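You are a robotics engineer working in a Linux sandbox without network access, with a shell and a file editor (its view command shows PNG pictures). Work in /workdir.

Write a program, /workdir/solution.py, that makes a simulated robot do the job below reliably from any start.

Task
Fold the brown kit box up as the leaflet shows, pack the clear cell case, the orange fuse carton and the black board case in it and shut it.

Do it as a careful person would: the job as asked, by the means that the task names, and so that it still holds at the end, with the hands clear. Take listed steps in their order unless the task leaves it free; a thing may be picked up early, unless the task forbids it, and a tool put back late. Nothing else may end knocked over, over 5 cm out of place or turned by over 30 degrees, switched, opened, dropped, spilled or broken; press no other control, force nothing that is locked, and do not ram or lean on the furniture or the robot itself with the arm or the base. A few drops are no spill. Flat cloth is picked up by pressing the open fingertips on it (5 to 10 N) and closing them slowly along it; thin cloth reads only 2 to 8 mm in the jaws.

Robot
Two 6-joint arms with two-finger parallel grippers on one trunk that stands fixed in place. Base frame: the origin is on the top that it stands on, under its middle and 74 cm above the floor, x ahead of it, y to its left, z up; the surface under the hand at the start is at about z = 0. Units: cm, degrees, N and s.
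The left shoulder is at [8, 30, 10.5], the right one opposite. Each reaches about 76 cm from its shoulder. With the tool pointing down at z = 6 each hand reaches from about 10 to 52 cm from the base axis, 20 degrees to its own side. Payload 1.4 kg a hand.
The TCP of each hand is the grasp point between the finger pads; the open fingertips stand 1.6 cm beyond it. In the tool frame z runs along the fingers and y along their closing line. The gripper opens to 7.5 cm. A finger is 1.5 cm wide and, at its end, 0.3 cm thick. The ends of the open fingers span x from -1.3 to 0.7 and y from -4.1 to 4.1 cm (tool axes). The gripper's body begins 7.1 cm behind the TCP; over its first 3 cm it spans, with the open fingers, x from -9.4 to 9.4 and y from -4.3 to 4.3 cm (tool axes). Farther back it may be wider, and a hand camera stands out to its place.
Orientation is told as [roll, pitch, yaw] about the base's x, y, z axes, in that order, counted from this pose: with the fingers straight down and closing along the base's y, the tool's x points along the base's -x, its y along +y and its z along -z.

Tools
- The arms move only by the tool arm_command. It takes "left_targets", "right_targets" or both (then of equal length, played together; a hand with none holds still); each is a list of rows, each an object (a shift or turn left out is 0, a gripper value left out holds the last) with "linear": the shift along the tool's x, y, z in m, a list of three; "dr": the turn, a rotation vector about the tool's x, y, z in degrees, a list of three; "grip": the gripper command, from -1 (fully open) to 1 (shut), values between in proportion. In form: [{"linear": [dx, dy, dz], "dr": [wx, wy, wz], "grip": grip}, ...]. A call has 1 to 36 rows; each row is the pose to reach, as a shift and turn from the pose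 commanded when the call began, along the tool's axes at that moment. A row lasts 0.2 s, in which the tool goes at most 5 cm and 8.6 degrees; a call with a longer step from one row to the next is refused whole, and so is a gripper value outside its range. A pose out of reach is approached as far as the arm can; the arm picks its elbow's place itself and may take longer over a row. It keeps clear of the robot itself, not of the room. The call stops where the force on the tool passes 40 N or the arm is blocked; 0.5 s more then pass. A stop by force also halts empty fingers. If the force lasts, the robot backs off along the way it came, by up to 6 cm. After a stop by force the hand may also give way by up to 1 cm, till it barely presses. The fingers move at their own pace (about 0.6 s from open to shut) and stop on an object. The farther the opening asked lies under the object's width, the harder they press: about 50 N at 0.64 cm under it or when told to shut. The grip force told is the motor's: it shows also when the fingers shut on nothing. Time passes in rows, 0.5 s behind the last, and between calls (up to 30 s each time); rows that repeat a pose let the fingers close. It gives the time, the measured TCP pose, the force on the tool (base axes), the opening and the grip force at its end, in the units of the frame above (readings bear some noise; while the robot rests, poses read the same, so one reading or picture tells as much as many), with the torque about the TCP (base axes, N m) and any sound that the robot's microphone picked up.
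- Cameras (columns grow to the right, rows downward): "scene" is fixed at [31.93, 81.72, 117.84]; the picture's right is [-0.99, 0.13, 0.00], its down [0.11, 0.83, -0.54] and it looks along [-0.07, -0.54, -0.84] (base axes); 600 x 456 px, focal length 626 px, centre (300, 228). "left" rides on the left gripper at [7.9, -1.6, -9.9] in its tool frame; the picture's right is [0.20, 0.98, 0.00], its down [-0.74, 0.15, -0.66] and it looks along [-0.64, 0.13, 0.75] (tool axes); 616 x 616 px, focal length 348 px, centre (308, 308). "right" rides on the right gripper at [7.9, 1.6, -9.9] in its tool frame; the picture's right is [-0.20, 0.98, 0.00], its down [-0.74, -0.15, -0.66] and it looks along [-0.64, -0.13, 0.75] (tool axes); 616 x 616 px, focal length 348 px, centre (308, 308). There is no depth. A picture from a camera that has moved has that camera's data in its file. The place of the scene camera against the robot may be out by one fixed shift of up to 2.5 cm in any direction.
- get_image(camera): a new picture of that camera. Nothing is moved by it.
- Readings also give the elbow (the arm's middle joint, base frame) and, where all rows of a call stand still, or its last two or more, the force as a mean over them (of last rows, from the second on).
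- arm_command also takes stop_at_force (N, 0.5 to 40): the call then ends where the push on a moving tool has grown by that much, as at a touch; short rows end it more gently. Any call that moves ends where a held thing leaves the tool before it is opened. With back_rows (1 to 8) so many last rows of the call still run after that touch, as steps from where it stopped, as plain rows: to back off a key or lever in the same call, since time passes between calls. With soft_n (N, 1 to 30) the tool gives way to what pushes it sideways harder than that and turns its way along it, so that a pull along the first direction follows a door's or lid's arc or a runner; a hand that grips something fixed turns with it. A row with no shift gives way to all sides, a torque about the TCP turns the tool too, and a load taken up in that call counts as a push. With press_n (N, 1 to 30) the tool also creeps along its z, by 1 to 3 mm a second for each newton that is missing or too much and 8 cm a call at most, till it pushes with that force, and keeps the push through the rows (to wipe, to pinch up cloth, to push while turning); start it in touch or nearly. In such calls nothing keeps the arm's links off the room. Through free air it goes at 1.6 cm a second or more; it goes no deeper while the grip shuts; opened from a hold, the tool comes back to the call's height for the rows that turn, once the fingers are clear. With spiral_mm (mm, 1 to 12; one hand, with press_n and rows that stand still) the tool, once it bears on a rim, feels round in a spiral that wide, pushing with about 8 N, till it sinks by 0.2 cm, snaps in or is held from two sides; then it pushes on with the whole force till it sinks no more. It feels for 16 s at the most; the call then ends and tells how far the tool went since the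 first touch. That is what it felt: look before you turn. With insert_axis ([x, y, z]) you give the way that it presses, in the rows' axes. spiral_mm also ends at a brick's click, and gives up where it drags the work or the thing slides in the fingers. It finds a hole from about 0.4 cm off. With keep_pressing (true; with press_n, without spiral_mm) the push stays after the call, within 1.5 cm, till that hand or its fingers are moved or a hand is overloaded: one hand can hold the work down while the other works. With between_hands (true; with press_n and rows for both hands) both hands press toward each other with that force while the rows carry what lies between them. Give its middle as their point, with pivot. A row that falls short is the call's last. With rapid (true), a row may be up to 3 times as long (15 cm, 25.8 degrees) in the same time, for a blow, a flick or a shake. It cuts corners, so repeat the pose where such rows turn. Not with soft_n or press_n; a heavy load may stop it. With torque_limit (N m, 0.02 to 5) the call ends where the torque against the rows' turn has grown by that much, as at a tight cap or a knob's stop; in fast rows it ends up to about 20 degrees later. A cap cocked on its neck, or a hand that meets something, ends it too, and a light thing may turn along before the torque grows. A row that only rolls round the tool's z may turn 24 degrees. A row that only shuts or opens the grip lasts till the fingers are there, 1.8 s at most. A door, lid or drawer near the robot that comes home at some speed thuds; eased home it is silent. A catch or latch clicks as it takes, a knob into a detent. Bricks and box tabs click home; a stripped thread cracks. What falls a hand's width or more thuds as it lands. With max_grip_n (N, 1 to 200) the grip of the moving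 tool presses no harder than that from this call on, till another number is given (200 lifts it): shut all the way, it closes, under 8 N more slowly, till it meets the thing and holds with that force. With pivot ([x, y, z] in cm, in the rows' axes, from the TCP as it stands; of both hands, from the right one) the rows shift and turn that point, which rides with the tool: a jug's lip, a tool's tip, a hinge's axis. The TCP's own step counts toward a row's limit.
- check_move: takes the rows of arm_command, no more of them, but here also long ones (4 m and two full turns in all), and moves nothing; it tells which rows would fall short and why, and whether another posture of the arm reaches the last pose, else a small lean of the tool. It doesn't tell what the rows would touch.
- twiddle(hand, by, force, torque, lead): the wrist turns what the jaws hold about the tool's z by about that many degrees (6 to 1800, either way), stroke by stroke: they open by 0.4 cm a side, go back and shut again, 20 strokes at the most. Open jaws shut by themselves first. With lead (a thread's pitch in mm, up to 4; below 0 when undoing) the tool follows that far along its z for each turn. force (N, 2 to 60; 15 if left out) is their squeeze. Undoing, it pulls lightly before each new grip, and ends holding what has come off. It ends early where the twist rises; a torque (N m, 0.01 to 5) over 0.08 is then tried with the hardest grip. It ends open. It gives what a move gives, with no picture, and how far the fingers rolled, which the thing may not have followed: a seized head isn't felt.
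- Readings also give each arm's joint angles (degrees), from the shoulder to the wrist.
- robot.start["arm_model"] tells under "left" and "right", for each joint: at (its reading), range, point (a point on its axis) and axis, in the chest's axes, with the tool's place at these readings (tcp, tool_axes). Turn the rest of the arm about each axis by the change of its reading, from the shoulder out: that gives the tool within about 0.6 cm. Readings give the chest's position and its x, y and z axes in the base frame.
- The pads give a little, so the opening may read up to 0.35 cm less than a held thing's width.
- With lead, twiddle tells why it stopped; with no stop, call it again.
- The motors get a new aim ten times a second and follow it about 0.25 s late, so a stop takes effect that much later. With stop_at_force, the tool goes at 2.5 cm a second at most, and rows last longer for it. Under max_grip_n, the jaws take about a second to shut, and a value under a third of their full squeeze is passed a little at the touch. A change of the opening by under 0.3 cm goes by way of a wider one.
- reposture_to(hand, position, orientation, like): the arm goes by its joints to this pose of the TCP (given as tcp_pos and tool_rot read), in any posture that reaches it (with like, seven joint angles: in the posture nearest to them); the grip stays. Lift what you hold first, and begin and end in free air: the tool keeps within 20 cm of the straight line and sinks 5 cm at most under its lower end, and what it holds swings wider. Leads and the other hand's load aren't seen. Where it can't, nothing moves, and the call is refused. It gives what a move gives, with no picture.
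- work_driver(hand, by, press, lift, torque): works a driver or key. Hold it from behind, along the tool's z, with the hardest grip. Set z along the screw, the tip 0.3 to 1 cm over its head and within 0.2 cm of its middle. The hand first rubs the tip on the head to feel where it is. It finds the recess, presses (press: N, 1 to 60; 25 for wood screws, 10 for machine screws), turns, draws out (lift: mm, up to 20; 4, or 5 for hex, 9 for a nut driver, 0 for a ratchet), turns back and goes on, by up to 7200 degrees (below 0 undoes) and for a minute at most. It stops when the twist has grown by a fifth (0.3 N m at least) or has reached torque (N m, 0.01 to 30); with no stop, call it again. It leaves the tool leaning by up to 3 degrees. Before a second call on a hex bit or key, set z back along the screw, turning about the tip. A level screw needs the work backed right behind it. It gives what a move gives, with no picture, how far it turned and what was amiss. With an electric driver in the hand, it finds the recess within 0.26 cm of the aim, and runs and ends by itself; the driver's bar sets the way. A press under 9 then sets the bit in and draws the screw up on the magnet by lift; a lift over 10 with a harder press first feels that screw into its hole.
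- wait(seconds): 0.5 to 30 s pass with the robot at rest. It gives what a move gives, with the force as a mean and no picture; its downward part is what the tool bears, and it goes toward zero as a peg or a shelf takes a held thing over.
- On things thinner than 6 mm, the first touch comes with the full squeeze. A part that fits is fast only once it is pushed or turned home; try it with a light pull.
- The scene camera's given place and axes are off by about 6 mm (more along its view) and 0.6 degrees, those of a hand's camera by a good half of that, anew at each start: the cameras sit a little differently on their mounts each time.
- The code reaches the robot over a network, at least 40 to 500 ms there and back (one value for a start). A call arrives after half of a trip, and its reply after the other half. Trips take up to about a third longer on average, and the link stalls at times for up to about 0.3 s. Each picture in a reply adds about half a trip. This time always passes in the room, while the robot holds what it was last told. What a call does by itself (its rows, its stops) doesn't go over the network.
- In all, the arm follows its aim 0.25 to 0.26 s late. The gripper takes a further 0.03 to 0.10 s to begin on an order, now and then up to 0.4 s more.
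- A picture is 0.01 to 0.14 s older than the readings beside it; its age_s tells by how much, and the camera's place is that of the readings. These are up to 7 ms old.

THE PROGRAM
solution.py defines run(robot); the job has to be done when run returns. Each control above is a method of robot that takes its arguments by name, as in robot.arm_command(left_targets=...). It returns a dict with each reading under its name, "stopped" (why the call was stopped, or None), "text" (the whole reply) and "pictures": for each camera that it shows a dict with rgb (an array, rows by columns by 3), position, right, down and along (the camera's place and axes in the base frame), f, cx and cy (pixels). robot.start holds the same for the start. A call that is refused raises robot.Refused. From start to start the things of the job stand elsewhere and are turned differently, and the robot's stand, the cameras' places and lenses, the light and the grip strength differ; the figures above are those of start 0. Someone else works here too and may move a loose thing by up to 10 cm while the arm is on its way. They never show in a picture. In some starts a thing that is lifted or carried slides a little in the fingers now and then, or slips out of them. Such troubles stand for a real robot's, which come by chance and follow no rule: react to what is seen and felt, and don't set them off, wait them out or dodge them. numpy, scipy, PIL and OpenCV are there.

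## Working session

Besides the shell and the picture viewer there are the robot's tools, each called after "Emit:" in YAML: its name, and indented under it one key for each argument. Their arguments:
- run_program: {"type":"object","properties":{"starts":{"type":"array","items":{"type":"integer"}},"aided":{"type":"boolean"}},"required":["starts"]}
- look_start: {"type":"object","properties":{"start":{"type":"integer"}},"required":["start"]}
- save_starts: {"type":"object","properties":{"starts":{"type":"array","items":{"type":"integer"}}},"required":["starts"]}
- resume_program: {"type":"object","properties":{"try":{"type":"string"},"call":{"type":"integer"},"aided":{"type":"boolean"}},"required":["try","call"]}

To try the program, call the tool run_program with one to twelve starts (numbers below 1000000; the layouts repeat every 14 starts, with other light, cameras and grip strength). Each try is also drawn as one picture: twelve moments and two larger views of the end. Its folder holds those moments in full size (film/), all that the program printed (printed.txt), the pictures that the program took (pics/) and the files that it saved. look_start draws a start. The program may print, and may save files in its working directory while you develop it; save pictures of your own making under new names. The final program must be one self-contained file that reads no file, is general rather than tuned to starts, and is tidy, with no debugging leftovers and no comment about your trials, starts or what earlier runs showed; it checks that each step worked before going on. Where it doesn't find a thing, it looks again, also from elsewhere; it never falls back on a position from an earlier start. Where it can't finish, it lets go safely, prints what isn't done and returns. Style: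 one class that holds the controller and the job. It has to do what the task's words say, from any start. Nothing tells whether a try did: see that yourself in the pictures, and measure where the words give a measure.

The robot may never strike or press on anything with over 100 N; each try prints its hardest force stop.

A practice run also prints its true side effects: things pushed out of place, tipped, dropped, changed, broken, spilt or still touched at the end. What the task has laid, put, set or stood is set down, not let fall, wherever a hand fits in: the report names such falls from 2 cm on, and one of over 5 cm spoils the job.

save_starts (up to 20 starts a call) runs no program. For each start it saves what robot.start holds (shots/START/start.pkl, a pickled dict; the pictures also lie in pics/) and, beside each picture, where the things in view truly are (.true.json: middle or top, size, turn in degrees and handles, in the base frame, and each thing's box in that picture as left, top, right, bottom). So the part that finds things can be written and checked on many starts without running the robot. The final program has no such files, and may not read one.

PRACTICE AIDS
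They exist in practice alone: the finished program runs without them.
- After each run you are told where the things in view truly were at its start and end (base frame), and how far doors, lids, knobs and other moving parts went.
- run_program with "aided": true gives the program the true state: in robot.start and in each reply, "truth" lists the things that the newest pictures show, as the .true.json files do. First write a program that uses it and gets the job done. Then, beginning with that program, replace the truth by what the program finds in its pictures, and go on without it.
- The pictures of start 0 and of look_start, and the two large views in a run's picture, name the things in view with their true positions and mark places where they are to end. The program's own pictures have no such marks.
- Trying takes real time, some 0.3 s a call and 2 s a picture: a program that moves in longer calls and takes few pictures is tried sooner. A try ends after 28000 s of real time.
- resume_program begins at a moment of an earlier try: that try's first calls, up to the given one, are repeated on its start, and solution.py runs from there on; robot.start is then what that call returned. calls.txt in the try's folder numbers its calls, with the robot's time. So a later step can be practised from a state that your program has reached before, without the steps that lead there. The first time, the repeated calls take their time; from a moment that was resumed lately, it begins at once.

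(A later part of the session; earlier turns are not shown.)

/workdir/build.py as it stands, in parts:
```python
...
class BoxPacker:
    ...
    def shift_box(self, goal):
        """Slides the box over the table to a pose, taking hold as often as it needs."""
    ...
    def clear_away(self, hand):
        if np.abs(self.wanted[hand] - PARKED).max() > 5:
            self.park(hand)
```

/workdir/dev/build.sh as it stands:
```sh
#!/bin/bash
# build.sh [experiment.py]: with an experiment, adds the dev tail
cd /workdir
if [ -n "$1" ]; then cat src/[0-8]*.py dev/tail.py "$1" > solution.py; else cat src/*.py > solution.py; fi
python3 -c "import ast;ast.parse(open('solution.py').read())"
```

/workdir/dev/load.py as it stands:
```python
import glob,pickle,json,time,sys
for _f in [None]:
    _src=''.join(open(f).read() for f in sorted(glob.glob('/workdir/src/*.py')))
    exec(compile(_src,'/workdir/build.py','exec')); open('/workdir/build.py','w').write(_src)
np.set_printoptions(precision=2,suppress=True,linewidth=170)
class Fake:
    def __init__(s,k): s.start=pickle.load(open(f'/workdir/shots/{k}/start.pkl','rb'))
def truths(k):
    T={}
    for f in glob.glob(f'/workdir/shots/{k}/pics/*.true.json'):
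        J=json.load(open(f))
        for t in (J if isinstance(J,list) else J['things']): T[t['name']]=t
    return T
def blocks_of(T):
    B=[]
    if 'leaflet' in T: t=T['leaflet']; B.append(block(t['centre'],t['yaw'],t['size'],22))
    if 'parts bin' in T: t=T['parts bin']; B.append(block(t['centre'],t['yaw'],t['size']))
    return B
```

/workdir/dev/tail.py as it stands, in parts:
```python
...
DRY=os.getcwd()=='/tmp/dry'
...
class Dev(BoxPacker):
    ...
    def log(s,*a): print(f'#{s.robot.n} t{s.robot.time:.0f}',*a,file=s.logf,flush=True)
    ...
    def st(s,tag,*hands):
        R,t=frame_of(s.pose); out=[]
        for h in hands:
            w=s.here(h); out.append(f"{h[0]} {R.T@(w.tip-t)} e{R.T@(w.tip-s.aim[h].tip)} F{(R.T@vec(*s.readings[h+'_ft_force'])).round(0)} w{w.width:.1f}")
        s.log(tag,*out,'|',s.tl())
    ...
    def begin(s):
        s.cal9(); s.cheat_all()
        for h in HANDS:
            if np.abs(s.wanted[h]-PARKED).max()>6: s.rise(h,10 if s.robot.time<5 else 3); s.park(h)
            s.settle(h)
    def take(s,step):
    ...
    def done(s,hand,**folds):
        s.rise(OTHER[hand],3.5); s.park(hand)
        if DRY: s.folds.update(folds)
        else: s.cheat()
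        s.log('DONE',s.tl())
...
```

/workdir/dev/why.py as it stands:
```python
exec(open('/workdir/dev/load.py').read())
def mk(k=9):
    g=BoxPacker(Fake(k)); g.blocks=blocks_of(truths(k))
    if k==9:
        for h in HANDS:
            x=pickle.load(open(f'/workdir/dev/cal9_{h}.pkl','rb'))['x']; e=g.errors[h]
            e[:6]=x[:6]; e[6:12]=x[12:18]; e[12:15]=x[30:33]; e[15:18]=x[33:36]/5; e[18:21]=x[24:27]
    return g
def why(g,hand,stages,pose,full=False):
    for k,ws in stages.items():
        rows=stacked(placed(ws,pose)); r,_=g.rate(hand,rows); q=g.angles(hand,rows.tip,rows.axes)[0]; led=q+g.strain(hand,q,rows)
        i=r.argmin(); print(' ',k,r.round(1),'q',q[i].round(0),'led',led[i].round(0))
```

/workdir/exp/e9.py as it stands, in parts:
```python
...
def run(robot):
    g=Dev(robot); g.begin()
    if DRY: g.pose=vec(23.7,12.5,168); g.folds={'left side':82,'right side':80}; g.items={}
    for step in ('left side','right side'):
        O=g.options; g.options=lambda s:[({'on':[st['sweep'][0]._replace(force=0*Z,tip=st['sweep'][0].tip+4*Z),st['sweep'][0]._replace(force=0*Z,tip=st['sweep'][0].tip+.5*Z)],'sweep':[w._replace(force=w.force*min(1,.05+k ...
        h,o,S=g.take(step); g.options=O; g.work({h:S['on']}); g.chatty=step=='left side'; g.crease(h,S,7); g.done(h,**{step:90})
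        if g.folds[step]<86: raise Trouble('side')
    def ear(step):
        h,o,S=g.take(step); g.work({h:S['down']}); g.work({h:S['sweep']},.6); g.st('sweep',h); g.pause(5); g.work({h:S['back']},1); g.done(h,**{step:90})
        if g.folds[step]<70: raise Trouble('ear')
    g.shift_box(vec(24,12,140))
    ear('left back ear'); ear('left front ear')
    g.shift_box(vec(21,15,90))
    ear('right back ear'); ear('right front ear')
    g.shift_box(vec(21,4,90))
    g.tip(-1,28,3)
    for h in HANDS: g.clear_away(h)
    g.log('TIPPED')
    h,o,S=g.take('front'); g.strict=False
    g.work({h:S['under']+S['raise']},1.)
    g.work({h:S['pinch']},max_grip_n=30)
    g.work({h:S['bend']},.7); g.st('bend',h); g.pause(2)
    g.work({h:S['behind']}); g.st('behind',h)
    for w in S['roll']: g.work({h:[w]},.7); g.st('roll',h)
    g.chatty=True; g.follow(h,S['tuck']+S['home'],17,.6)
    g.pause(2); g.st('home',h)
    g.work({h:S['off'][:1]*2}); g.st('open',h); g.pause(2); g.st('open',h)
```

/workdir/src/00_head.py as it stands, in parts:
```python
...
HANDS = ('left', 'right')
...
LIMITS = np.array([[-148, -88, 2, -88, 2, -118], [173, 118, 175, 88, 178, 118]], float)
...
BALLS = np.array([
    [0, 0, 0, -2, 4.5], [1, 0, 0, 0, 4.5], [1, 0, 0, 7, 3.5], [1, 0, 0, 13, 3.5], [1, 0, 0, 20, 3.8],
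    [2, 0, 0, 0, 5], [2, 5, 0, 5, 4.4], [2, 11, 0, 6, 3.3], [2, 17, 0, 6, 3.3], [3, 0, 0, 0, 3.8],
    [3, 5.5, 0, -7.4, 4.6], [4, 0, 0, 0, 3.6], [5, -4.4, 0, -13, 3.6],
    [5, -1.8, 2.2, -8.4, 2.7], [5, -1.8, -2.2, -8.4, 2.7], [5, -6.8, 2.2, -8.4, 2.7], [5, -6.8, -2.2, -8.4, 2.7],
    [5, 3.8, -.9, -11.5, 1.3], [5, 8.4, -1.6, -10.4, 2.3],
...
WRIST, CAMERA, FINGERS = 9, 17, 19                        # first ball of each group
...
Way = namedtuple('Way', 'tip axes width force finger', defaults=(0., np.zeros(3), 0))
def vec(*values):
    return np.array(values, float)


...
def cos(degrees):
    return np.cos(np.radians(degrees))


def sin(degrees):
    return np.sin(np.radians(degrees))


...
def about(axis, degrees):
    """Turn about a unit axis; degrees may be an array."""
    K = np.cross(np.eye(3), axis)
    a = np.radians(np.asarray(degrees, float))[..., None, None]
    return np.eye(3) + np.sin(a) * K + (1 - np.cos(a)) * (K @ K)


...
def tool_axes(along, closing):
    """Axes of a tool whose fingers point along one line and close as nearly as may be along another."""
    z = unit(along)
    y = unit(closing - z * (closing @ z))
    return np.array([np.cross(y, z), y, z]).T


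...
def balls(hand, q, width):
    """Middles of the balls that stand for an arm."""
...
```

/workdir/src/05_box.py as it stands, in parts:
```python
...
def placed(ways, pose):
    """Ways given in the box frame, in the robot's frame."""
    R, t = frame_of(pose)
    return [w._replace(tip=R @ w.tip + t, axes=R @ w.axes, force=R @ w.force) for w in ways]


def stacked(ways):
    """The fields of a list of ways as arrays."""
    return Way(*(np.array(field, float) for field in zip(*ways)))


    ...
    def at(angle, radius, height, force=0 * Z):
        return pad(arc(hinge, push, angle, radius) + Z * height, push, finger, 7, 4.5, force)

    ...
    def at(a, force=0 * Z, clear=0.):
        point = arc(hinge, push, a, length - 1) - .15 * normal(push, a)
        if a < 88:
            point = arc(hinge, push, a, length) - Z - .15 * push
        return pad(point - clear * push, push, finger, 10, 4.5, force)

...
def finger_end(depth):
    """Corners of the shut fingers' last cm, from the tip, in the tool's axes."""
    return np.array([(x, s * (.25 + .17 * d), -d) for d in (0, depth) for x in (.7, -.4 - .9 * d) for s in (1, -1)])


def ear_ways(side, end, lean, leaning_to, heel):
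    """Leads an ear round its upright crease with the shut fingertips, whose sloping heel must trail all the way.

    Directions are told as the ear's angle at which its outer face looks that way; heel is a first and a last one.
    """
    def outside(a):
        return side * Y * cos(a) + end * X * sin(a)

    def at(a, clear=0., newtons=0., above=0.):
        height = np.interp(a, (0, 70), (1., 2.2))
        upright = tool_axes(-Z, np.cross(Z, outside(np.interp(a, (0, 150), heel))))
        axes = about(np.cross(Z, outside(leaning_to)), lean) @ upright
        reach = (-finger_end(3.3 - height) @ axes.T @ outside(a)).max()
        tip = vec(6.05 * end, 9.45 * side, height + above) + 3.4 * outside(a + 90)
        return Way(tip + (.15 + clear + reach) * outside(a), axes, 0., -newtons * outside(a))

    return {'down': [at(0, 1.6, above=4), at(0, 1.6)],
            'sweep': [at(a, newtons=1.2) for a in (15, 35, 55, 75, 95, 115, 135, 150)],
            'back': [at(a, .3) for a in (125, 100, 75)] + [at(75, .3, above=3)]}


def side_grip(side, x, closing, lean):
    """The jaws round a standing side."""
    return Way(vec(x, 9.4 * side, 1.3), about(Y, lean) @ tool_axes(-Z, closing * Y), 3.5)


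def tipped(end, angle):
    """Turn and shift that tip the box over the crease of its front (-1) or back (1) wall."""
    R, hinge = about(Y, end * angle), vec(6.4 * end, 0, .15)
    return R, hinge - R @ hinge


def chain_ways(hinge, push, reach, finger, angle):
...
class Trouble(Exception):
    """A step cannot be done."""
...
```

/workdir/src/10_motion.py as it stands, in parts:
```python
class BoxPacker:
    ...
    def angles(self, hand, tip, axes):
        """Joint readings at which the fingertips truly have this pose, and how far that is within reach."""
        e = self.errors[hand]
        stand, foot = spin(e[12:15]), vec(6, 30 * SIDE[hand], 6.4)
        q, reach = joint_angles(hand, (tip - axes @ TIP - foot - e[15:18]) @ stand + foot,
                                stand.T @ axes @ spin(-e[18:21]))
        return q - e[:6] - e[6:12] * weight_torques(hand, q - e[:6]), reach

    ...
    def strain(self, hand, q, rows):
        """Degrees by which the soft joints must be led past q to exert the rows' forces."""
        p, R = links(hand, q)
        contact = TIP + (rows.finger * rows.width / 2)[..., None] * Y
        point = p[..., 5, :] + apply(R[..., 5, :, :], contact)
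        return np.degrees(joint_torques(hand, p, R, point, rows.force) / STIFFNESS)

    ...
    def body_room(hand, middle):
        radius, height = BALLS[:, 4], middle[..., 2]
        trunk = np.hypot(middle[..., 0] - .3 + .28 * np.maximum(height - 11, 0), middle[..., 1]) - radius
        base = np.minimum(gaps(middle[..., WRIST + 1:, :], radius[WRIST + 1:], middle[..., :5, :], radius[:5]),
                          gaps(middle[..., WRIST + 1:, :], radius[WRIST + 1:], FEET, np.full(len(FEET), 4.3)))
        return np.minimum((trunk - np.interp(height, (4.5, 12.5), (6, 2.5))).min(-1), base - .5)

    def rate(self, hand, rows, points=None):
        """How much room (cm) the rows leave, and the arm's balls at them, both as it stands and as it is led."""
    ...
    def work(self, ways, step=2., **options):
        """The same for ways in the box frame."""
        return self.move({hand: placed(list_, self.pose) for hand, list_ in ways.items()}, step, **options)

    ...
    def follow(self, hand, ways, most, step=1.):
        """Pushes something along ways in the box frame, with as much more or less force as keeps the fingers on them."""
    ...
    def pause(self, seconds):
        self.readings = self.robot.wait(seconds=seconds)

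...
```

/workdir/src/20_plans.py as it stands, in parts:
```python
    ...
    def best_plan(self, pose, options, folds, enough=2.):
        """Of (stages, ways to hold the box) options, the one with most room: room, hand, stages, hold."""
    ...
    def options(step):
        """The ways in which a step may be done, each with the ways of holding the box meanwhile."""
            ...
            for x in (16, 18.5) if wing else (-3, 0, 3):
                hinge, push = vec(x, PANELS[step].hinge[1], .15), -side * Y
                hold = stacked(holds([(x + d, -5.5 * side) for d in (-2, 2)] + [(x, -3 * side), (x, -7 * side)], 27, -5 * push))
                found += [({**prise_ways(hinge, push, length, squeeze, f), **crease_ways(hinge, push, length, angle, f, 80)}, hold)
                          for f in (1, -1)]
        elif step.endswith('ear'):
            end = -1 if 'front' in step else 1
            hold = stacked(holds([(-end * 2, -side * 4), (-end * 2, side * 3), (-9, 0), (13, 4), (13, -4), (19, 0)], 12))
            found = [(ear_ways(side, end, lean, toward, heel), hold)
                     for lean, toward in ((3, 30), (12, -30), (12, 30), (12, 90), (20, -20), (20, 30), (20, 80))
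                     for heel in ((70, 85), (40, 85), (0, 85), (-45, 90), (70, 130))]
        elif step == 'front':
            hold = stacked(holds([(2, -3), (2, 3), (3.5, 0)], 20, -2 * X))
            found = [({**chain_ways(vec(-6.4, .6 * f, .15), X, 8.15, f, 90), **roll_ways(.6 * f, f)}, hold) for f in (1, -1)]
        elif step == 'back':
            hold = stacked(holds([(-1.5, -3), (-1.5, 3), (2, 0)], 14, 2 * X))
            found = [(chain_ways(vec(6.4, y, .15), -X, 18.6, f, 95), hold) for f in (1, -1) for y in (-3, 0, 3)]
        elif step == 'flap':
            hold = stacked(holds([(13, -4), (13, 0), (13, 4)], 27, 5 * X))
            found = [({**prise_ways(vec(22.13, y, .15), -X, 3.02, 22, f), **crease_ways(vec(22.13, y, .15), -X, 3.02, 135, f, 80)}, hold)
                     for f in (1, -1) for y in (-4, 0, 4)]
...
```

```bash
cd /workdir; d=$(ls -d runs/* | tail -1); cut -c1-150 $d/log.txt | grep -v found | sed 's/ box\[.*//'
```

```text
#5 t338 PLAN left side 1.9 right x [-1.  0.  0.] 1 hold [ 1.  -5.5  0.3] [ 0.4  0.2 -0.9]
#7 t348 hold l [ 0.5 -5.3 -0.1] e[-0.5  0.2 -0.4] F[ 2. -5. 27.] w0.0 | LS=82 RS=80
#10 t357   f0.3 lag-0.1 r [3.  8.9 2.9] e[ 0.  -0.1 -0. ] F[ 0.  6. -1.] w4.4 | 
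#11 t358   f0.7 lag-0.4 r [3.1 8.2 3.1] e[ 0.1 -0.4 -0. ] F[ 0.  6. -0.] w4.4 | 
#12 t359   f0.8 lag-0.4 r [3.1 7.7 3.3] e[ 0.1 -0.4  0. ] F[-1. -0. -0.] w4.4 | 
#13 t360   f1.3 lag-0.2 r [3.2 7.4 3.3] e[ 0.2 -0.2 -0. ] F[-0.  0. -1.] w4.5 | LS=88
#14 t361   f1.9 lag-0.3 r [3.2 6.8 3.3] e[ 0.2 -0.3 -0.1] F[-0. 12. -2.] w4.5 | LS=99
#15 t362   f3.8 lag-0.6 r [3.2 5.7 3.4] e[ 0.2 -0.6  0.1] F[ 2. 11. -1.] w4.5 | LS=118
#16 t364   f5.7 lag-0.8 r [3.3 4.7 3.2] e[ 0.3 -0.9  0.1] F[ 0. 11. -0.] w4.5 | LS=135
#17 t365   f4.8 lag-0.2 r [3.3 4.6 3. ] e[ 0.3 -0.4  0.3] F[-1. 10.  2.] w4.5 | LS=137 LBE=-4
#18 t366   f7.3 lag0.6 r [3.3 4.4 2.7] e[ 0.3 -0.1  0.7] F[ 0. 11.  7.] w4.5 | LS=141 LBE=-14
#19 t367   f10.1 lag0.4 r [3.3 4.3 2.6] e[ 0.3 -0.2  0.5] F[-1.  6. 10.] w4.5 | LS=144 LBE=-20
#20 t367   f12.3 lag0.2 r [3.4 4.2 2.4] e[ 0.4 -0.3  0.4] F[-1. 11. 11.] w4.5 | LS=146 LBE=-28
#20 t367 sweep r [3.4 4.2 2.4] e[ 0.4 -0.3  0.4] F[-1. 11. 11.] w4.5 | 
#21 t372 held r [3.3 3.8 1.8] e[ 0.3 -0.6 -0.2] F[ 0. 11.  8.] w4.5 | LS=158 LBE=-68
#22 t376 held r [3.3 3.8 1.8] e[ 0.3 -0.6 -0.2] F[-0.  8.  8.] w4.5 | LBE=-71
#23 t380 back r [3.  9.2 7.7] e[-0.   0.1 -0.4] F[ 1. -1. -3.] w4.5 | LS=94 LBE=-38
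#26 t390 DONE LFE=-38
#26 t390 PLAN right side 1.0 left x [1. 0. 0.] 1 hold [-5.   5.5  0.3] [ 0.4 -0.2 -0.9]
#29 t403 hold r [-5.1  5.2 -0. ] e[-0.1 -0.3 -0.3] F[ 4.  9. 28.] w0.0 | 
#42 t419 sweep l [-3.  -4.   2.3] e[-0.   0.5  0.3] F[-4. -4. 15.] w4.5 | RS=146 RFE=-26
#43 t424 held l [-3.  -4.   2.2] e[0.  0.5 0.2] F[-1. -4. 14.] w4.5 | RS=148 RFE=-34
#44 t428 held l [-3.  -3.9  2.1] e[0.  0.5 0.1] F[ 1. -4. 12.] w4.5 | RS=150 RFE=-43
#45 t432 back l [-2.9 -9.2  8. ] e[ 0.1 -0.1 -0.1] F[ 5.  1. -3.] w4.4 | RS=89 RFE=-20
#48 t437 DONE RBE=-20
#48 t437 slide left [0.  9.3 1.7] [ 0.  0. -1.] 7
#54 t455 PLAN left back ear 1.7 right x [-0.9 -0.3  0. ] 0 hold [13.  -4.   0.3] [ 0.   0.6 -0.8]
#56 t461 hold l [12.8 -4.2  0.2] e[-0.2 -0.2 -0.1] F[-1.  2. 15.] w0.0 | LS=90
#60 t476 sweep r [3.  7.8 1.8] e[-0.5  0.8 -0.4] F[ 2. -2. -1.] w0.0 | LS=94 LBE=-19
#65 t494 DONE 
TROUBLE ear
```

```bash
cd /workdir
python3 - <<'E'
s=open('src/05_box.py').read()
s=s.replace("""{'down': [at(0, 1.6, above=4), at(0, 1.6)],
            'sweep': [at(a, newtons=1.2) for a in (15, 35,""","""{'down': [at(-40, 1, above=4), at(-40, 1)],
            'sweep': [at(a, newtons=1.2) for a in (-25, -5, 15, 35,""")
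open('src/05_box.py','w').write(s)
s=open('exp/e9.py').read()
a=s.index("    for step in ('left side'"); b=s.index("    def ear")
s=s[:a]+s[b:]
s=s.replace("    g.shift_box(vec(24,12,140))\n","").replace("vec(23.7,12.5,168)","vec(24,12.1,140)")
open('exp/e10.py','w').write(s)
E
dev/build.sh exp/e10.py; export OMP_NUM_THREADS=1; python3 dev/dry.py 9; grep -E 'PLAN|slide|TIP|TROUB' /tmp/dry/log.txt; sed -n 160,168p runs/051_start9/calls.txt
```

```text
#7 t8 PLAN left back ear 0.4 right x [-0.9 -0.3  0. ] 0 hold [-2.  -4.   0.3] [-0.2  0.  -1. ]
#16 t44 PLAN left front ear 2.0 right x [ 0.9 -0.3  0.2] 0 hold [ 2.  -4.   0.3] [-0.2  0.1 -1. ]
#25 t71 slide left [ 0.  -9.3  1.7] [ 0.  0. -1.] 12
#31 t82 PLAN right back ear 1.5 left x [0.7 0.7 0. ] 0 hold [-9.   0.   0.3] [ 0.4 -0.2 -0.9]
#41 t116 PLAN right front ear 1.2 left x [0.6 0.8 0.1] 0 hold [-9.   0.   0.3] [ 0.5 -0.3 -0.8]
#50 t148 slide left [ 0.  -9.3  1.7] [ 0.  0. -1.] 9
#56 t166 TIP 1.9 right [-4.   9.4  1.3] [ 0.  0. -1.]
#65 t187 TIPPED
#65 t187 PLAN front 1.2 right x [0. 1. 0.] -1 hold [3.5 0.  0.3] [-0.6  0.  -0.8]
160 445.4 s arm_command
161 449.6 s arm_command
162 451.5 s arm_command
163 452.6 s arm_command
164 454.7 s arm_command
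165 458.8 s arm_command
166 460.9 s arm_command
167 468.8 s arm_command
168 469.7 s arm_command
```

```bash
cd /workdir; sed -i "s/    ear('left back ear'); ear('left front ear')/    g.shift_box(vec(27,13,135)); ear('left back ear'); ear('left front ear')/" exp/e10.py; dev/build.sh exp/e10.py; export OMP_NUM_THREADS=1; python3 dev/dry.py 9; grep -E 'PLAN|slide|TIP|TROUB' /tmp/dry/log.txt
```

```text
TROUBLE the right arm has no free way
#7 t8 slide left [0.  9.3 1.7] [ 0.  0. -1.] 4
#11 t17 PLAN left back ear 2.0 right x [-0.9 -0.3 -0. ] 0 hold [13.  -4.   0.3] [ 0.1  0.2 -1. ]
#20 t54 PLAN left front ear -1.4 left x [ 0.9 -0.3  0. ] 0 hold [ 2.  -4.   0.3] [-0.2 -0.4 -0.9]
TROUBLE the right arm has no free way
```

```bash
cd /workdir; cat > /tmp/a.py <<'E'
exec(open('/workdir/dev/why.py').read())
g=mk(); F={'left side':90,'right side':90}
O={s:g.options(s) for s in ('left back ear','left front ear')}
for pose in [(25,13,140),(25,12,135),(25,12,145),(25,11,140),(24,12,130),(24,14,135),(25,12,150)]:
    print(pose,[round(g.best_plan(vec(*pose),O[s],F)[0],1) for s in O])
E
python3 /tmp/a.py
```

```text
(25, 13, 140) [np.float64(1.6), np.float64(2.0)]
(25, 12, 135) [np.float64(1.5), np.float64(-1.0)]
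(25, 12, 145) [np.float64(-0.1), np.float64(2.0)]
(25, 11, 140) [np.float64(0.1), np.float64(2.0)]
(24, 12, 130) [np.float64(1.6), np.float64(-0.1)]
(24, 14, 135) [np.float64(1.1), np.float64(-0.8)]
(25, 12, 150) [np.float64(-0.2), np.float64(2.0)]
```

```bash
cd /workdir; sed -i "s/vec(27,13,135)/vec(25.1,13.2,141)/" exp/e10.py; dev/build.sh exp/e10.py; export OMP_NUM_THREADS=1; python3 dev/dry.py 9; grep -E 'PLAN|slide|TIP|TROUB' /tmp/dry/log.txt
```

```text
#7 t8 slide left [0.  9.3 1.7] [ 0.  0. -1.] 2
#11 t16 PLAN left back ear 1.6 right x [-0.9 -0.3  0. ] 0 hold [13.  -4.   0.3] [ 0.   0.4 -0.9]
#20 t56 PLAN left front ear 2.0 right x [ 0.9 -0.3  0. ] 0 hold [13.  -4.   0.3] [ 0.1 -0.2 -1. ]
#29 t86 slide left [ 0.  -9.3  1.7] [ 0.  0. -1.] 12
#35 t97 PLAN right back ear 1.5 left x [0.7 0.7 0. ] 0 hold [-9.   0.   0.3] [ 0.4 -0.2 -0.9]
#45 t131 PLAN right front ear 1.2 left x [0.6 0.8 0.1] 0 hold [-9.   0.   0.3] [ 0.5 -0.3 -0.8]
#55 t164 slide left [ 0.  -9.3  1.7] [ 0.  0. -1.] 9
#61 t183 TIP 1.9 right [-4.   9.4  1.3] [ 0.  0. -1.]
#70 t204 TIPPED
#70 t204 PLAN front 1.2 right x [0. 1. 0.] -1 hold [3.5 0.  0.3] [-0.6  0.  -0.8]
```

Emit:
resume_program:
  try: "051_start9"
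  call: 164
  aided: true

```text
start 9: the program ran to its end; ended at 606 s after 46 calls; force stops 0; side effects: none; picture: runs/052_start9/film.png
truly, at the start (base frame, cm): brown kit box middle [20.9, -14.1, 0.2], turned 139.0 degrees; clear cell case middle [0.9, -11.5, 1.2], turned 148.0 degrees; brown kit box inside top [20.8, -14.3, 0.3], turned 139.0 degrees; orange fuse carton middle [20.2, 21.5, 1.4], turned -114.0 degrees; black board case middle [10.8, -47.2, 1.1], turned 38.0 degrees; parts bin middle [53.5, 35.0, 6.3], turned -90.0 degrees; brown kit box left side middle [29.2, -21.5, 0.2], turned to 0.0 degrees (shut 90.0, open 0.0); brown kit box left front ear middle [34.8, -15.1, 0.2], turned to 0.0 degrees (shut 90.0, open 0.0); brown kit box left back ear middle [23.7, -27.7, 0.2], turned to 0.0 degrees (shut 90.0, open 0.0); leaflet middle [54.7, -15.6, 13.3], turned -85.0 degrees; brown kit box left lid wing middle [17.6, -33.2, 0.2], turned to 0.0 degrees (shut 90.0, open 0.0); brown kit box front wall middle [26.4, -7.8, 0.2], turned to -0.0 degrees (shut 90.0, open 0.0); brown kit box back wall middle [15.3, -20.4, 0.2], turned to -0.0 degrees (shut 90.0, open 0.0); brown kit box wall top middle [27.9, -6.1, 0.2], turned to -0.0 degrees (shut 90.0, open 0.0); brown kit box inner wall middle [29.4, -4.4, 0.2], turned to 0.0 degrees (shut 90.0, open 0.0); brown kit box lid middle [10.2, -26.3, 0.2], turned to -0.0 degrees (shut 90.0, open 0.0)
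truly, at the end (base frame, cm): brown kit box middle [21.1, 15.0, 0.2], turned 1.0 degrees; brown kit box inside top [21.1, 15.2, 0.3], turned 1.0 degrees; orange fuse carton middle [31.6, -42.1, 1.4], turned -180.0 degrees; black board case middle [10.8, -47.2, 1.1], turned 38.0 degrees; brown kit box front wall middle [21.1, 6.6, 0.2], turned to 0.0 degrees (shut 90.0, open 0.0); brown kit box wall top middle [21.2, 4.4, 0.2], turned to 0.3 degrees (shut 90.0, open 0.0); brown kit box inner wall middle [21.2, 2.1, 0.2], turned to 0.0 degrees (shut 90.0, open 0.0); brown kit box left front ear middle [14.1, 9.0, 2.4], turned to 92.3 degrees (shut 90.0, open 0.0); brown kit box right front ear middle [31.2, 6.8, 2.1], turned to -20.4 degrees (shut 90.0, open 0.0); brown kit box right side middle [30.2, 15.1, 2.1], turned to 89.1 degrees (shut 90.0, open 0.0); brown kit box left side middle [11.7, 14.9, 2.1], turned to 82.9 degrees (shut 90.0, open 0.0); brown kit box left back ear middle [13.8, 20.9, 2.4], turned to 93.1 degrees (shut 90.0, open 0.0); brown kit box back wall middle [21.0, 23.4, 0.2], turned to -0.2 degrees (shut 90.0, open 0.0); brown kit box right back ear middle [30.0, 23.4, 2.1], turned to 2.9 degrees (shut 90.0, open 0.0); brown kit box lid middle [20.9, 31.3, 0.2], turned to 0.2 degrees (shut 90.0, open 0.0); brown kit box right lid wing middle [31.0, 31.6, 0.2], turned to 0.3 degrees (shut 90.0, open 0.0)
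truly, parts that move: brown kit box left side turns from 90 (shut) to 0 (open) degrees: 0 at the start, 0 to 158.3 on the way, 82.9 at the end; brown kit box left front ear turns from 90 (shut) to 0 (open) degrees: 0 at the start, -38.4 to 157.9 on the way, 92.3 at the end; brown kit box left back ear turns from 90 (shut) to 0 (open) degrees: 0 at the start, -71.2 to 159 on the way, 93.1 at the end; brown kit box left lid wing turns from 90 (shut) to 0 (open) degrees: 0 at the start, 0 to 0.6 on the way, 0.5 at the end; brown kit box front wall turns from 90 (shut) to 0 (open) degrees: -0 at the start, -0.1 to 0.1 on the way, 0 at the end; brown kit box back wall turns from 90 (shut) to 0 (open) degrees: -0 at the start, -0.4 to 0.4 on the way, -0.2 at the end; brown kit box wall top turns from 90 (shut) to 0 (open) degrees: -0 at the start, -0 to 0.3 on the way, 0.3 at the end; brown kit box inner wall turns from 90 (shut) to 0 (open) degrees: 0 at the start, 0 to 0 on the way, 0 at the end
TROUBLE ear
```

```bash
cd /workdir; d=$(ls -d runs/* | tail -1); cut -c1-150 $d/log.txt | grep -v found | sed 's/ box\[.*//'
```

```text
#5 t461 slide left [0.  9.3 1.7] [ 0.  0. -1.] 2
#9 t472 PLAN left back ear 1.5 right x [-0.9 -0.3  0. ] 0 hold [13.  -4.   0.3] [ 0.   0.4 -0.9]
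#11 t482 hold l [13.  -4.2  0.1] e[-0.  -0.2 -0.2] F[-1.  1. 14.] w0.0 | LS=90 LBE=-38 RS=89 RFE=-20 RBE=-20
#14 t497 sweep r [3.6 7.6 1.9] e[ 0.   0.6 -0.3] F[ 4. -6.  1.] w0.0 | LS=88 LBE=158
#19 t515 DONE LS=85 LBE=93 LFE=-38
#19 t515 PLAN left front ear 2.0 right x [ 0.9 -0.3  0. ] 0 hold [13.  -4.   0.3] [ 0.1 -0.2 -1. ]
#21 t523 hold l [13.  -4.1  0.1] e[ 0.  -0.1 -0.2] F[ 1. -1. 14.] w0.0 | 
#24 t535 sweep r [-3.5  7.5  2. ] e[ 0.   0.5 -0.2] F[ -0. -10.   2.] w0.0 | LS=87 LFE=158
#29 t549 DONE LS=83 LFE=92
#29 t549 slide left [ 0.  -9.3  1.7] [ 0.  0. -1.] 12
#35 t565 PLAN right back ear 2.0 left x [-0.9  0.3  0. ] 0 hold [-9.   0.   0.3] [ 0.2 -0.  -1. ]
#38 t579 hold r [-9.2  0.   0.1] e[-0.2  0.  -0.2] F[-2. -1. 14.] w0.0 | 
#41 t592 sweep l [ 4.1 -8.7  2.3] e[ 0.5 -1.7  0.1] F[3. 3. 1.] w0.0 | RS=108
#46 t606 DONE RS=89 RBE=3
TROUBLE ear
```

```bash
cd /workdir
python3 - <<'E'
s=open('src/05_box.py').read()
a=s.index('def ear_ways'); b=s.index('def side_grip')
s=s[:a]+'''def ear_ways(side, end, lean, leaning_to, heel):
    """Leads an ear round its upright crease with the shut fingertips, then sets the side upright again.

    Directions are told as the ear's angle at which its outer face looks that way; heel is a first and a last one.
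    Gives None unless the very tips touch the ear at first: a touch higher up would push the side over instead.
    """
    def outside(a):
        return side * Y * cos(a) + end * X * sin(a)

    def axes_at(a):
        return about(np.cross(Z, outside(leaning_to)), lean) @ tool_axes(-Z, np.cross(Z, outside(np.interp(a, (0, 150), heel))))

    def reach(a, depth):
        return (-finger_end(depth) @ axes_at(a).T @ outside(a)).max()

    def at(a, clear=0., newtons=0., above=0.):
        height = np.interp(a, (0, 70), (.9, 2.2))
        tip = vec(6.05 * end, 9.45 * side, height + above) + 3.4 * outside(a + 90)
        return Way(tip + (.15 + clear + reach(a, 3.3 - height)) * outside(a), axes_at(a), 0., -newtons * outside(a))

    def beside(clear, height, newtons=0.):
        return Way(vec(4 * end, (9.3 + reach(0, 1) + clear) * side, height), axes_at(0), 0., -newtons * side * Y)

    if any((-finger_end(1)[4:] @ axes_at(a).T @ outside(a)).max() > reach(a, 0) - .06 for a in (-10, 10, 30)):
        return None
    return {'down': [at(-40, 1, above=4), at(-40, 1)],
            'sweep': [at(a, newtons=1.2) for a in (-25, -5, 15, 35, 55, 75, 95, 115, 135, 148)],
            'back': [at(a, .3) for a in (125, 100, 75)] + [at(75, .3, above=3)],
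            'square': [beside(1.3, 5.2), beside(1.3, 2.8), beside(-.15, 2.8, 1.5), beside(1, 2.8), beside(1, 5.2)]}


'''+s[b:]
open('src/05_box.py','w').write(s)
s=open('src/20_plans.py').read()
a=s.index("            found = [(ear_ways("); b=s.index("        elif step == 'front'")
s=s[:a]+'''            found = [(ear_ways(side, end, lean, toward, heel), hold)
                     for lean, toward in ((12, 10), (16, 10), (20, -25), (20, 45), (26, 10), (28, -35), (28, 55))
                     for heel in ((65, 85), (35, 85), (0, 85), (-45, 90), (65, 130))]
            found = [option for option in found if option[0]]
'''+s[b:]
open('src/20_plans.py','w').write(s)
E
cat > /tmp/a.py <<'E'
exec(open('/workdir/dev/why.py').read())
g=mk(); F={'left side':90,'right side':90}
O={s:g.options(s) for s in ('left back ear','left front ear','right back ear','right front ear')}
print([len(o) for o in O.values()])
for pose in [(25,13,140),(25,12,135),(25,12,150),(24,12,165),(24,14,125),(21,15,90),(21,10,90),(21,5,90),(24,10,110),(24,8,70)]:
    print(pose,['%s%.1f'%((b[1] or '-')[0],b[0]) for s in O for b in [g.best_plan(vec(*pose),O[s],F)]])
E
time python3 /tmp/a.py
```

```text
[29, 29, 29, 29]
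(25, 13, 140) ['--9.0', 'l-1.1', '--9.0', 'l1.8']
(25, 12, 135) ['r-0.4', 'l-0.7', '--9.0', 'l1.8']
(25, 12, 150) ['--9.0', 'r1.9', '--9.0', 'l0.2']
(24, 12, 165) ['r0.0', 'r1.9', '--9.0', 'l-0.8']
(24, 14, 125) ['r0.4', 'l1.1', 'l-0.7', 'l1.7']
(21, 15, 90) ['--9.0', '--9.0', 'l0.7', 'l-0.2']
(21, 10, 90) ['--9.0', '--9.0', 'l1.6', 'l-0.0']
(21, 5, 90) ['r-0.3', '--9.0', 'l1.8', 'l-1.1']
(24, 10, 110) ['r0.3', 'l1.8', 'l-0.7', 'l-1.0']
(24, 8, 70) ['--9.0', '--9.0', 'l-0.7', '--9.0']
real	0m30.237s
user	0m23.620s
sys	0m5.436s
```

```bash
cd /workdir; cat >> dev/why.py <<'E'
def terms(g,hand,ways,pose):
    rows=stacked(placed(ways,pose)); q,reach=g.angles(hand,rows.tip,rows.axes); led=q+g.strain(hand,q,rows); true=q+g.errors[hand][:6]
    m=np.minimum(np.minimum(led,q)-LIMITS[0],LIMITS[1]-np.maximum(led,q))/3
    T={f'j{k}':m[:,k] for k in range(6)}; T['stiff']=(np.minimum(q[:,2],led[:,2])-25)/3; T['reach']=reach*5
    mid=balls(hand,true,rows.width); T['body']=np.minimum(g.body_room(hand,mid),g.body_room(hand,balls(hand,led,rows.width)))
    T['table']=(mid[:,WRIST:-4,2]-BALLS[WRIST:-4,4]).min(-1); T['all']=g.rate(hand,rows)[0]+.01
    k=min(T,key=lambda k:T[k].min()); return round(float(T[k].min()),1),k,int(T[k].argmin())
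E
cat > /tmp/a.py <<'E'
exec(open('/workdir/dev/why.py').read())
g=mk(); F={'left side':90,'right side':90}
O={s:g.options(s) for s in ('left back ear','left front ear','right back ear','right front ear')}
for pose in [(25,13,140),(24,14,125),(21,15,90),(21,5,90)]:
  for s in O:
    print(pose,s,[(h[0],sorted([(terms(g,h,[w for v in st.values() for w in v],vec(*pose)),i) for i,(st,_) in enumerate(O[s])])[-1]) for h in HANDS])
E
time python3 /tmp/a.py
```

```text
(25, 13, 140) left back ear [('l', ((-4.4, 'j5', 11), 28)), ('r', ((-1.1, 'body', 1), 12))]
(25, 13, 140) left front ear [('l', ((4.1, 'table', 3), 1)), ('r', ((-2.0, 'j5', 18), 20))]
(25, 13, 140) right back ear [('l', ((-3.3, 'j5', 11), 27)), ('r', ((-89.8, 'reach', 0), 2))]
(25, 13, 140) right front ear [('l', ((2.3, 'all', 16), 3)), ('r', ((-80.5, 'reach', 0), 0))]
(24, 14, 125) left back ear [('l', ((-7.2, 'j5', 11), 18)), ('r', ((0.7, 'body', 4), 25))]
(24, 14, 125) left front ear [('l', ((4.2, 'table', 3), 0)), ('r', ((-11.2, 'j5', 17), 7))]
(24, 14, 125) right back ear [('l', ((-0.3, 'all', 17), 26)), ('r', ((-88.6, 'reach', 0), 2))]
(24, 14, 125) right front ear [('l', ((2.3, 'all', 4), 8)), ('r', ((-62.9, 'reach', 0), 13))]
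(21, 15, 90) left back ear [('l', ((-6.8, 'body', 15), 26)), ('r', ((-4.3, 'j5', 18), 11))]
(21, 15, 90) left front ear [('l', ((-1.4, 'body', 11), 24)), ('r', ((-17.8, 'j5', 11), 23))]
(21, 15, 90) right back ear [('l', ((1.0, 'all', 5), 11)), ('r', ((-43.4, 'reach', 15), 24))]
(21, 15, 90) right front ear [('l', ((-0.0, 'all', 1), 0)), ('r', ((-5.7, 'j5', 11), 27))]
(21, 5, 90) left back ear [('l', ((-18.5, 'j5', 6), 12)), ('r', ((0.0, 'body', 5), 1))]
(21, 5, 90) left front ear [('l', ((-2.5, 'body', 1), 7)), ('r', ((-18.1, 'j5', 11), 23))]
(21, 5, 90) right back ear [('l', ((2.0, 'all', 5), 13)), ('r', ((-7.3, 'reach', 15), 24))]
(21, 5, 90) right front ear [('l', ((-0.9, 'j3', 0), 2)), ('r', ((-2.5, 'j5', 11), 13))]
real	0m8.402s
user	0m8.432s
sys	0m0.085s
```

```bash
cd /workdir; cat > exp/e10.py <<'E'
@guarded
def run(robot):
    g=Dev(robot); g.begin()
    if DRY: g.pose=vec(21.1,15,91); g.folds={'left side':83,'right side':89,'left front ear':90,'left back ear':90}; g.items={}
    def ear(step):
        h,o,S=g.take(step); g.work({h:S['down']}); g.work({h:S['sweep'][:4]},.6); g.st('sweep',h); g.work({h:S['sweep'][4:]},.6); g.st('sweep',h); g.pause(5); g.work({h:S['back']},1); g.st('back',h)
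        if 'front' in step: g.work({h:S['square']},1); g.st('square',h)
        g.done(h,**{step:90})
        if g.folds[step]<70: raise Trouble('ear')
    g.shift_box(vec(21,9,90)); ear('right back ear')
    g.shift_box(vec(24,14,125)); ear('right front ear')
    g.shift_box(vec(21,4,90))
    g.tip(-1,28,3)
    for h in HANDS: g.clear_away(h)
    g.log('TIPPED')
    h,o,S=g.take('front'); g.strict=False
    g.work({h:S['under']+S['raise']},1.)
    g.work({h:S['pinch']},max_grip_n=30)
    g.work({h:S['bend']},.7); g.st('bend',h); g.pause(2)
    g.work({h:S['behind']}); g.st('behind',h)
    for w in S['roll']: g.work({h:[w]},.7); g.st('roll',h)
    g.chatty=True; g.follow(h,S['tuck']+S['home'],17,.6)
    g.pause(2); g.st('home',h)
    g.work({h:S['off'][:1]*2}); g.st('open',h); g.pause(2); g.st('open',h)
E
dev/build.sh exp/e10.py; export OMP_NUM_THREADS=1; python3 dev/dry.py 9; grep -E 'PLAN|slide|TIP|TROUB' /tmp/dry/log.txt; sed -n 198,201p runs/052_start9/calls.txt
```

```text
#7 t8 slide left [ 0.  -9.3  1.7] [ 0.  0. -1.] 5
#11 t19 PLAN right back ear 1.9 left x [0.  1.  0.2] 0 hold [-9.   0.   0.3] [ 0.2 -0.  -1. ]
#22 t56 slide left [ 0.  -9.3  1.7] [ 0.  0. -1.] 9
#28 t74 PLAN right front ear 1.7 left x [0.9 0.4 0. ] 0 hold [2.  4.  0.3] [-0.  -0.4 -0.9]
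#40 t110 slide left [ 0.  -9.3  1.7] [ 0.  0. -1.] 9
#46 t126 TIP 1.9 right [-4.   9.4  1.3] [ 0.  0. -1.]
#55 t147 TIPPED
#55 t147 PLAN front 1.2 right x [0. 1. 0.] -1 hold [3.5 0.  0.3] [-0.6  0.  -0.8]
198 562.2 s arm_command
199 564.9 s arm_command
200 570.7 s arm_command
201 577.0 s arm_command
```

Emit:
resume_program:
  try: "052_start9"
  call: 199
  aided: true

```text
start 9: the program ran to its end; ended at 787 s after 83 calls; force stops 0; side effects: kit box is still touched; picture: runs/053_start9/film.png
truly, at the start (base frame, cm): brown kit box middle [20.9, -14.1, 0.2], turned 139.0 degrees; clear cell case middle [0.9, -11.5, 1.2], turned 148.0 degrees; brown kit box inside top [20.8, -14.3, 0.3], turned 139.0 degrees; orange fuse carton middle [20.2, 21.5, 1.4], turned -114.0 degrees; black board case middle [10.8, -47.2, 1.1], turned 38.0 degrees; parts bin middle [53.5, 35.0, 6.3], turned -90.0 degrees; brown kit box left side middle [29.2, -21.5, 0.2], turned to 0.0 degrees (shut 90.0, open 0.0); brown kit box left front ear middle [34.8, -15.1, 0.2], turned to 0.0 degrees (shut 90.0, open 0.0); brown kit box left back ear middle [23.7, -27.7, 0.2], turned to 0.0 degrees (shut 90.0, open 0.0); leaflet middle [54.7, -15.6, 13.3], turned -85.0 degrees; brown kit box left lid wing middle [17.6, -33.2, 0.2], turned to 0.0 degrees (shut 90.0, open 0.0); brown kit box front wall middle [26.4, -7.8, 0.2], turned to -0.0 degrees (shut 90.0, open 0.0); brown kit box back wall middle [15.3, -20.4, 0.2], turned to -0.0 degrees (shut 90.0, open 0.0); brown kit box wall top middle [27.9, -6.1, 0.2], turned to -0.0 degrees (shut 90.0, open 0.0); brown kit box inner wall middle [29.4, -4.4, 0.2], turned to 0.0 degrees (shut 90.0, open 0.0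); brown kit box lid middle [10.2, -26.3, 0.2], turned to -0.0 degrees (shut 90.0, open 0.0)
truly, at the end (base frame, cm): brown kit box middle [21.3, 4.0, 0.1], turned -1.0 degrees; clear cell case middle [21.6, -48.1, 1.2], turned 30.0 degrees; brown kit box inside top [21.3, 4.2, 0.3], turned -1.0 degrees; orange fuse carton middle [31.6, -42.1, 1.4], turned -180.0 degrees; black board case middle [10.8, -47.2, 1.1], turned 38.0 degrees; brown kit box front wall middle [21.1, -4.3, 0.8], turned to 19.0 degrees (shut 90.0, open 0.0); brown kit box wall top middle [21.1, -6.3, 1.7], turned to 31.3 degrees (shut 90.0, open 0.0); brown kit box back wall middle [21.4, 12.4, 0.1], turned to 0.2 degrees (shut 90.0, open 0.0); brown kit box inner wall middle [21.1, -7.8, 3.4], turned to -0.5 degrees (shut 90.0, open 0.0); brown kit box right front ear middle [27.9, -2.1, 2.1], turned to 92.2 degrees (shut 90.0, open 0.0); brown kit box left back ear middle [14.4, 10.1, 2.1], turned to 92.9 degrees (shut 90.0, open 0.0); brown kit box left front ear middle [14.4, -1.9, 2.1], turned to 91.9 degrees (shut 90.0, open 0.0); brown kit box right back ear middle [28.3, 10.0, 2.1], turned to 89.5 degrees (shut 90.0, open 0.0); brown kit box left side middle [12.1, 4.1, 2.1], turned to 90.1 degrees (shut 90.0, open 0.0); brown kit box right side middle [30.4, 3.9, 2.1], turned to 89.1 degrees (shut 90.0, open 0.0); brown kit box lid middle [21.5, 20.2, 0.2], turned to -0.1 degrees (shut 90.0, open 0.0)
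truly, parts that move: brown kit box left side turns from 90 (shut) to 0 (open) degrees: 0 at the start, 0 to 90.6 on the way, 90.1 at the end; brown kit box left front ear turns from 90 (shut) to 0 (open) degrees: 0 at the start, 0 to 92.3 on the way, 91.9 at the end; brown kit box left back ear turns from 90 (shut) to 0 (open) degrees: 0 at the start, -38.4 to 159 on the way, 92.9 at the end; brown kit box left lid wing turns from 90 (shut) to 0 (open) degrees: 0 at the start, 0 to 0.5 on the way, 0.5 at the end; brown kit box front wall turns from 90 (shut) to 0 (open) degrees: -0 at the start, -0.1 to 88.5 on the way, 19 at the end; brown kit box back wall turns from 90 (shut) to 0 (open) degrees: -0 at the start, -0.2 to 0.4 on the way, 0.2 at the end; brown kit box wall top turns from 90 (shut) to 0 (open) degrees: -0 at the start, -0 to 75.4 on the way, 31.3 at the end; brown kit box inner wall turns from 90 (shut) to 0 (open) degrees: 0 at the start, -0.5 to 8.6 on the way, -0.5 at the end
```

```bash
cd /workdir; d=$(ls -d runs/* | tail -1); cut -c1-150 $d/log.txt | grep -v found | sed 's/ box\[.*//'
```

```text
#5 t573 slide left [ 0.  -9.3  1.7] [ 0.  0. -1.] 6
#9 t587 PLAN right back ear 2.0 left x [0.  1.  0.2] 0 hold [-9.   0.   0.3] [ 0.2 -0.  -1. ]
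#12 t601 hold r [-9.4  0.1  0.1] e[-0.4  0.1 -0.2] F[-4.  2. 12.] w0.0 | RS=89 RBE=-20 RFE=-20 LBE=93 LS=83 LFE=92
#15 t610 sweep l [ 9.3 -8.   1.5] e[-0.   0.2 -0.1] F[-1. -5.  1.] w0.0 | RBE=31
#16 t613 sweep l [ 3.7 -7.3  2.2] e[-0.  -0.5  0. ] F[ 3.  5. -1.] w0.0 | RS=82 RBE=153
#18 t622 back l [ 8.1 -6.4  5.1] e[ 0.   0.1 -0.1] F[-1. -0. -2.] w0.0 | RBE=90
#21 t627 DONE 
#21 t627 slide left [ 0.  -9.3  1.7] [ 0.  0. -1.] 9
#27 t650 PLAN right front ear 1.8 left x [0.9 0.4 0. ] 0 hold [2.  4.  0.3] [-0.  -0.4 -0.9]
#30 t661 hold r [1.9 4.2 0.4] e[-0.1  0.2  0.1] F[-1. -1. 15.] w0.0 | RS=89
#33 t669 sweep l [-9.1 -8.   1.3] e[ 0.2  0.2 -0.2] F[-9. -7.  0.] w0.0 | RFE=30
#34 t673 sweep l [-4.3 -7.1  2.2] e[-0.5 -0.5  0. ] F[-5. -1.  1.] w0.0 | RFE=160
#36 t681 back l [-8.2 -6.5  5. ] e[-0.1  0.  -0.2] F[-0.  1. -3.] w0.0 | RS=85 RFE=93
#37 t685 square l [ -3.9 -10.9   5. ] e[ 0.1 -0.1 -0.2] F[-6. -5.  0.] w0.0 | RS=90
#40 t690 DONE 
#40 t690 slide left [ 0.  -9.3  1.7] [ 0.  0. -1.] 8
#46 t710 TIP 1.9 right [-4.   9.4  1.3] [ 0.  0. -1.]
#50 t720 pinch r [-4.1  9.5  1.3] e[-0.1  0.1 -0. ] F[ 2. -1.  3.] w0.2 | LS=91
#51 t722 tipped r [-5.2  9.3  2.3] e[-0.3 -0.1  0. ] F[6. 0. 6.] w0.2 | front=26
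#53 t728 down r [-4.3  9.4  1.3] e[-0.3  0.   0. ] F[-8.  1. -1.] w0.2 | front=12
#55 t730 DONE 
#56 t735 TIPPED
#56 t735 PLAN front 1.4 right x [0. 1. 0.] -1 hold [3.5 0.  0.3] [-0.5 -0.3 -0.8]
#58 t741 hold l [ 4.   0.8 -0.6] e[ 0.5  0.8 -0.9] F[-1.  2. 20.] w0.0 | 
#62 t756 bend r [-10.3  -0.6   0.8] e[-0.   0.  -0.2] F[1. 1. 7.] w0.2 | front=7 rim=75 inner=9
#64 t762 behind r [-13.3  -0.6   6. ] e[-0.   0.   0.2] F[-1. -1.  5.] w4.0 | front=27 rim=45 inner=2
#65 t764 roll r [-9.7 -0.8  6.8] e[ 0.7 -0.2 -0.1] F[-4.  2. -1.] w4.0 | rim=40
#66 t765 roll r [-7.2 -1.1  6.7] e[ 1.  -0.5 -0.4] F[-4.  3. -1.] w4.0 | 
#67 t766 roll r [-5.2 -1.   5.9] e[ 1.1 -0.4 -0.5] F[-6.  3. -1.] w4.0 | 
#68 t768 roll r [-4.6 -1.   4.7] e[ 0.8 -0.4 -0.7] F[-3.  2. -0.] w4.0 | 
#69 t769   f6.1 lag-1.1 r [-5.2 -1.   3.8] e[-0.1 -0.4 -1.1] F[-1.  1.  2.] w4.0 | 
#70 t770   f4.5 lag-1.1 r [-5.6 -0.8  3.4] e[-0.7 -0.2 -1. ] F[-1.  0.  2.] w4.0 | 
#71 t771   f2.3 lag-0.9 r [-5.9 -0.4  3.3] e[-0.9  0.2 -0.6] F[-4.  2. -1.] w4.0 | 
#72 t772   f1.6 lag-0.8 r [-5.8 -0.4  3. ] e[-0.8  0.2 -0.4] F[-8.  5. -1.] w4.0 | 
#73 t773   f0.4 lag-0.3 r [-5.5 -0.5  2.8] e[-0.3  0.1 -0.1] F[-9.  4. -2.] w4.0 | 
#74 t774   f0.3 lag-0.2 r [-5.7 -0.4  2.4] e[-0.2  0.2 -0.1] F[-7.  4. -2.] w4.0 | 
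#75 t775   f0.4 lag-0.0 r [-5.9 -0.6  2.2] e[-0.  0. -0.] F[ 4. -3.  2.] w4.0 | 
#76 t776   f0.8 lag-0.4 r [-6.6 -0.5  1.8] e[-0.4  0.1 -0.2] F[ 4. -3.  1.] w4.0 | 
#77 t777   f0.7 lag-0.4 r [-6.9 -0.5  1.5] e[-0.3  0.1 -0.3] F[ 4. -2.  0.] w4.0 | 
#78 t778   f1.5 lag-0.6 r [-7.6 -0.6  1.4] e[-0.5  0.  -0.2] F[1. 1. 0.] w4.0 | front=23
#79 t779   f2.2 lag-0.5 r [-7.9 -0.6  1.2] e[-0.4  0.  -0.2] F[ 8. -4.  0.] w3.9 | front=18
#80 t780   f6.0 lag-1.7 r [-9.3 -0.6  1.1] e[-1.8  0.  -0.3] F[ 5. -0.  1.] w3.9 | front=6 rim=31 inner=-0
#81 t783 home r [-9.7 -0.5  1.2] e[-2.2  0.1 -0.2] F[ 4. -1.  1.] w3.9 | 
#82 t785 open r [-7.1 -0.4  1.5] e[-0.5  0.2 -0. ] F[-5.  3. -2.] w4.0 | front=19
#83 t787 open r [-7.1 -0.4  1.5] e[-0.5  0.2 -0. ] F[-4.  2. -1.] w4.0 | 
```

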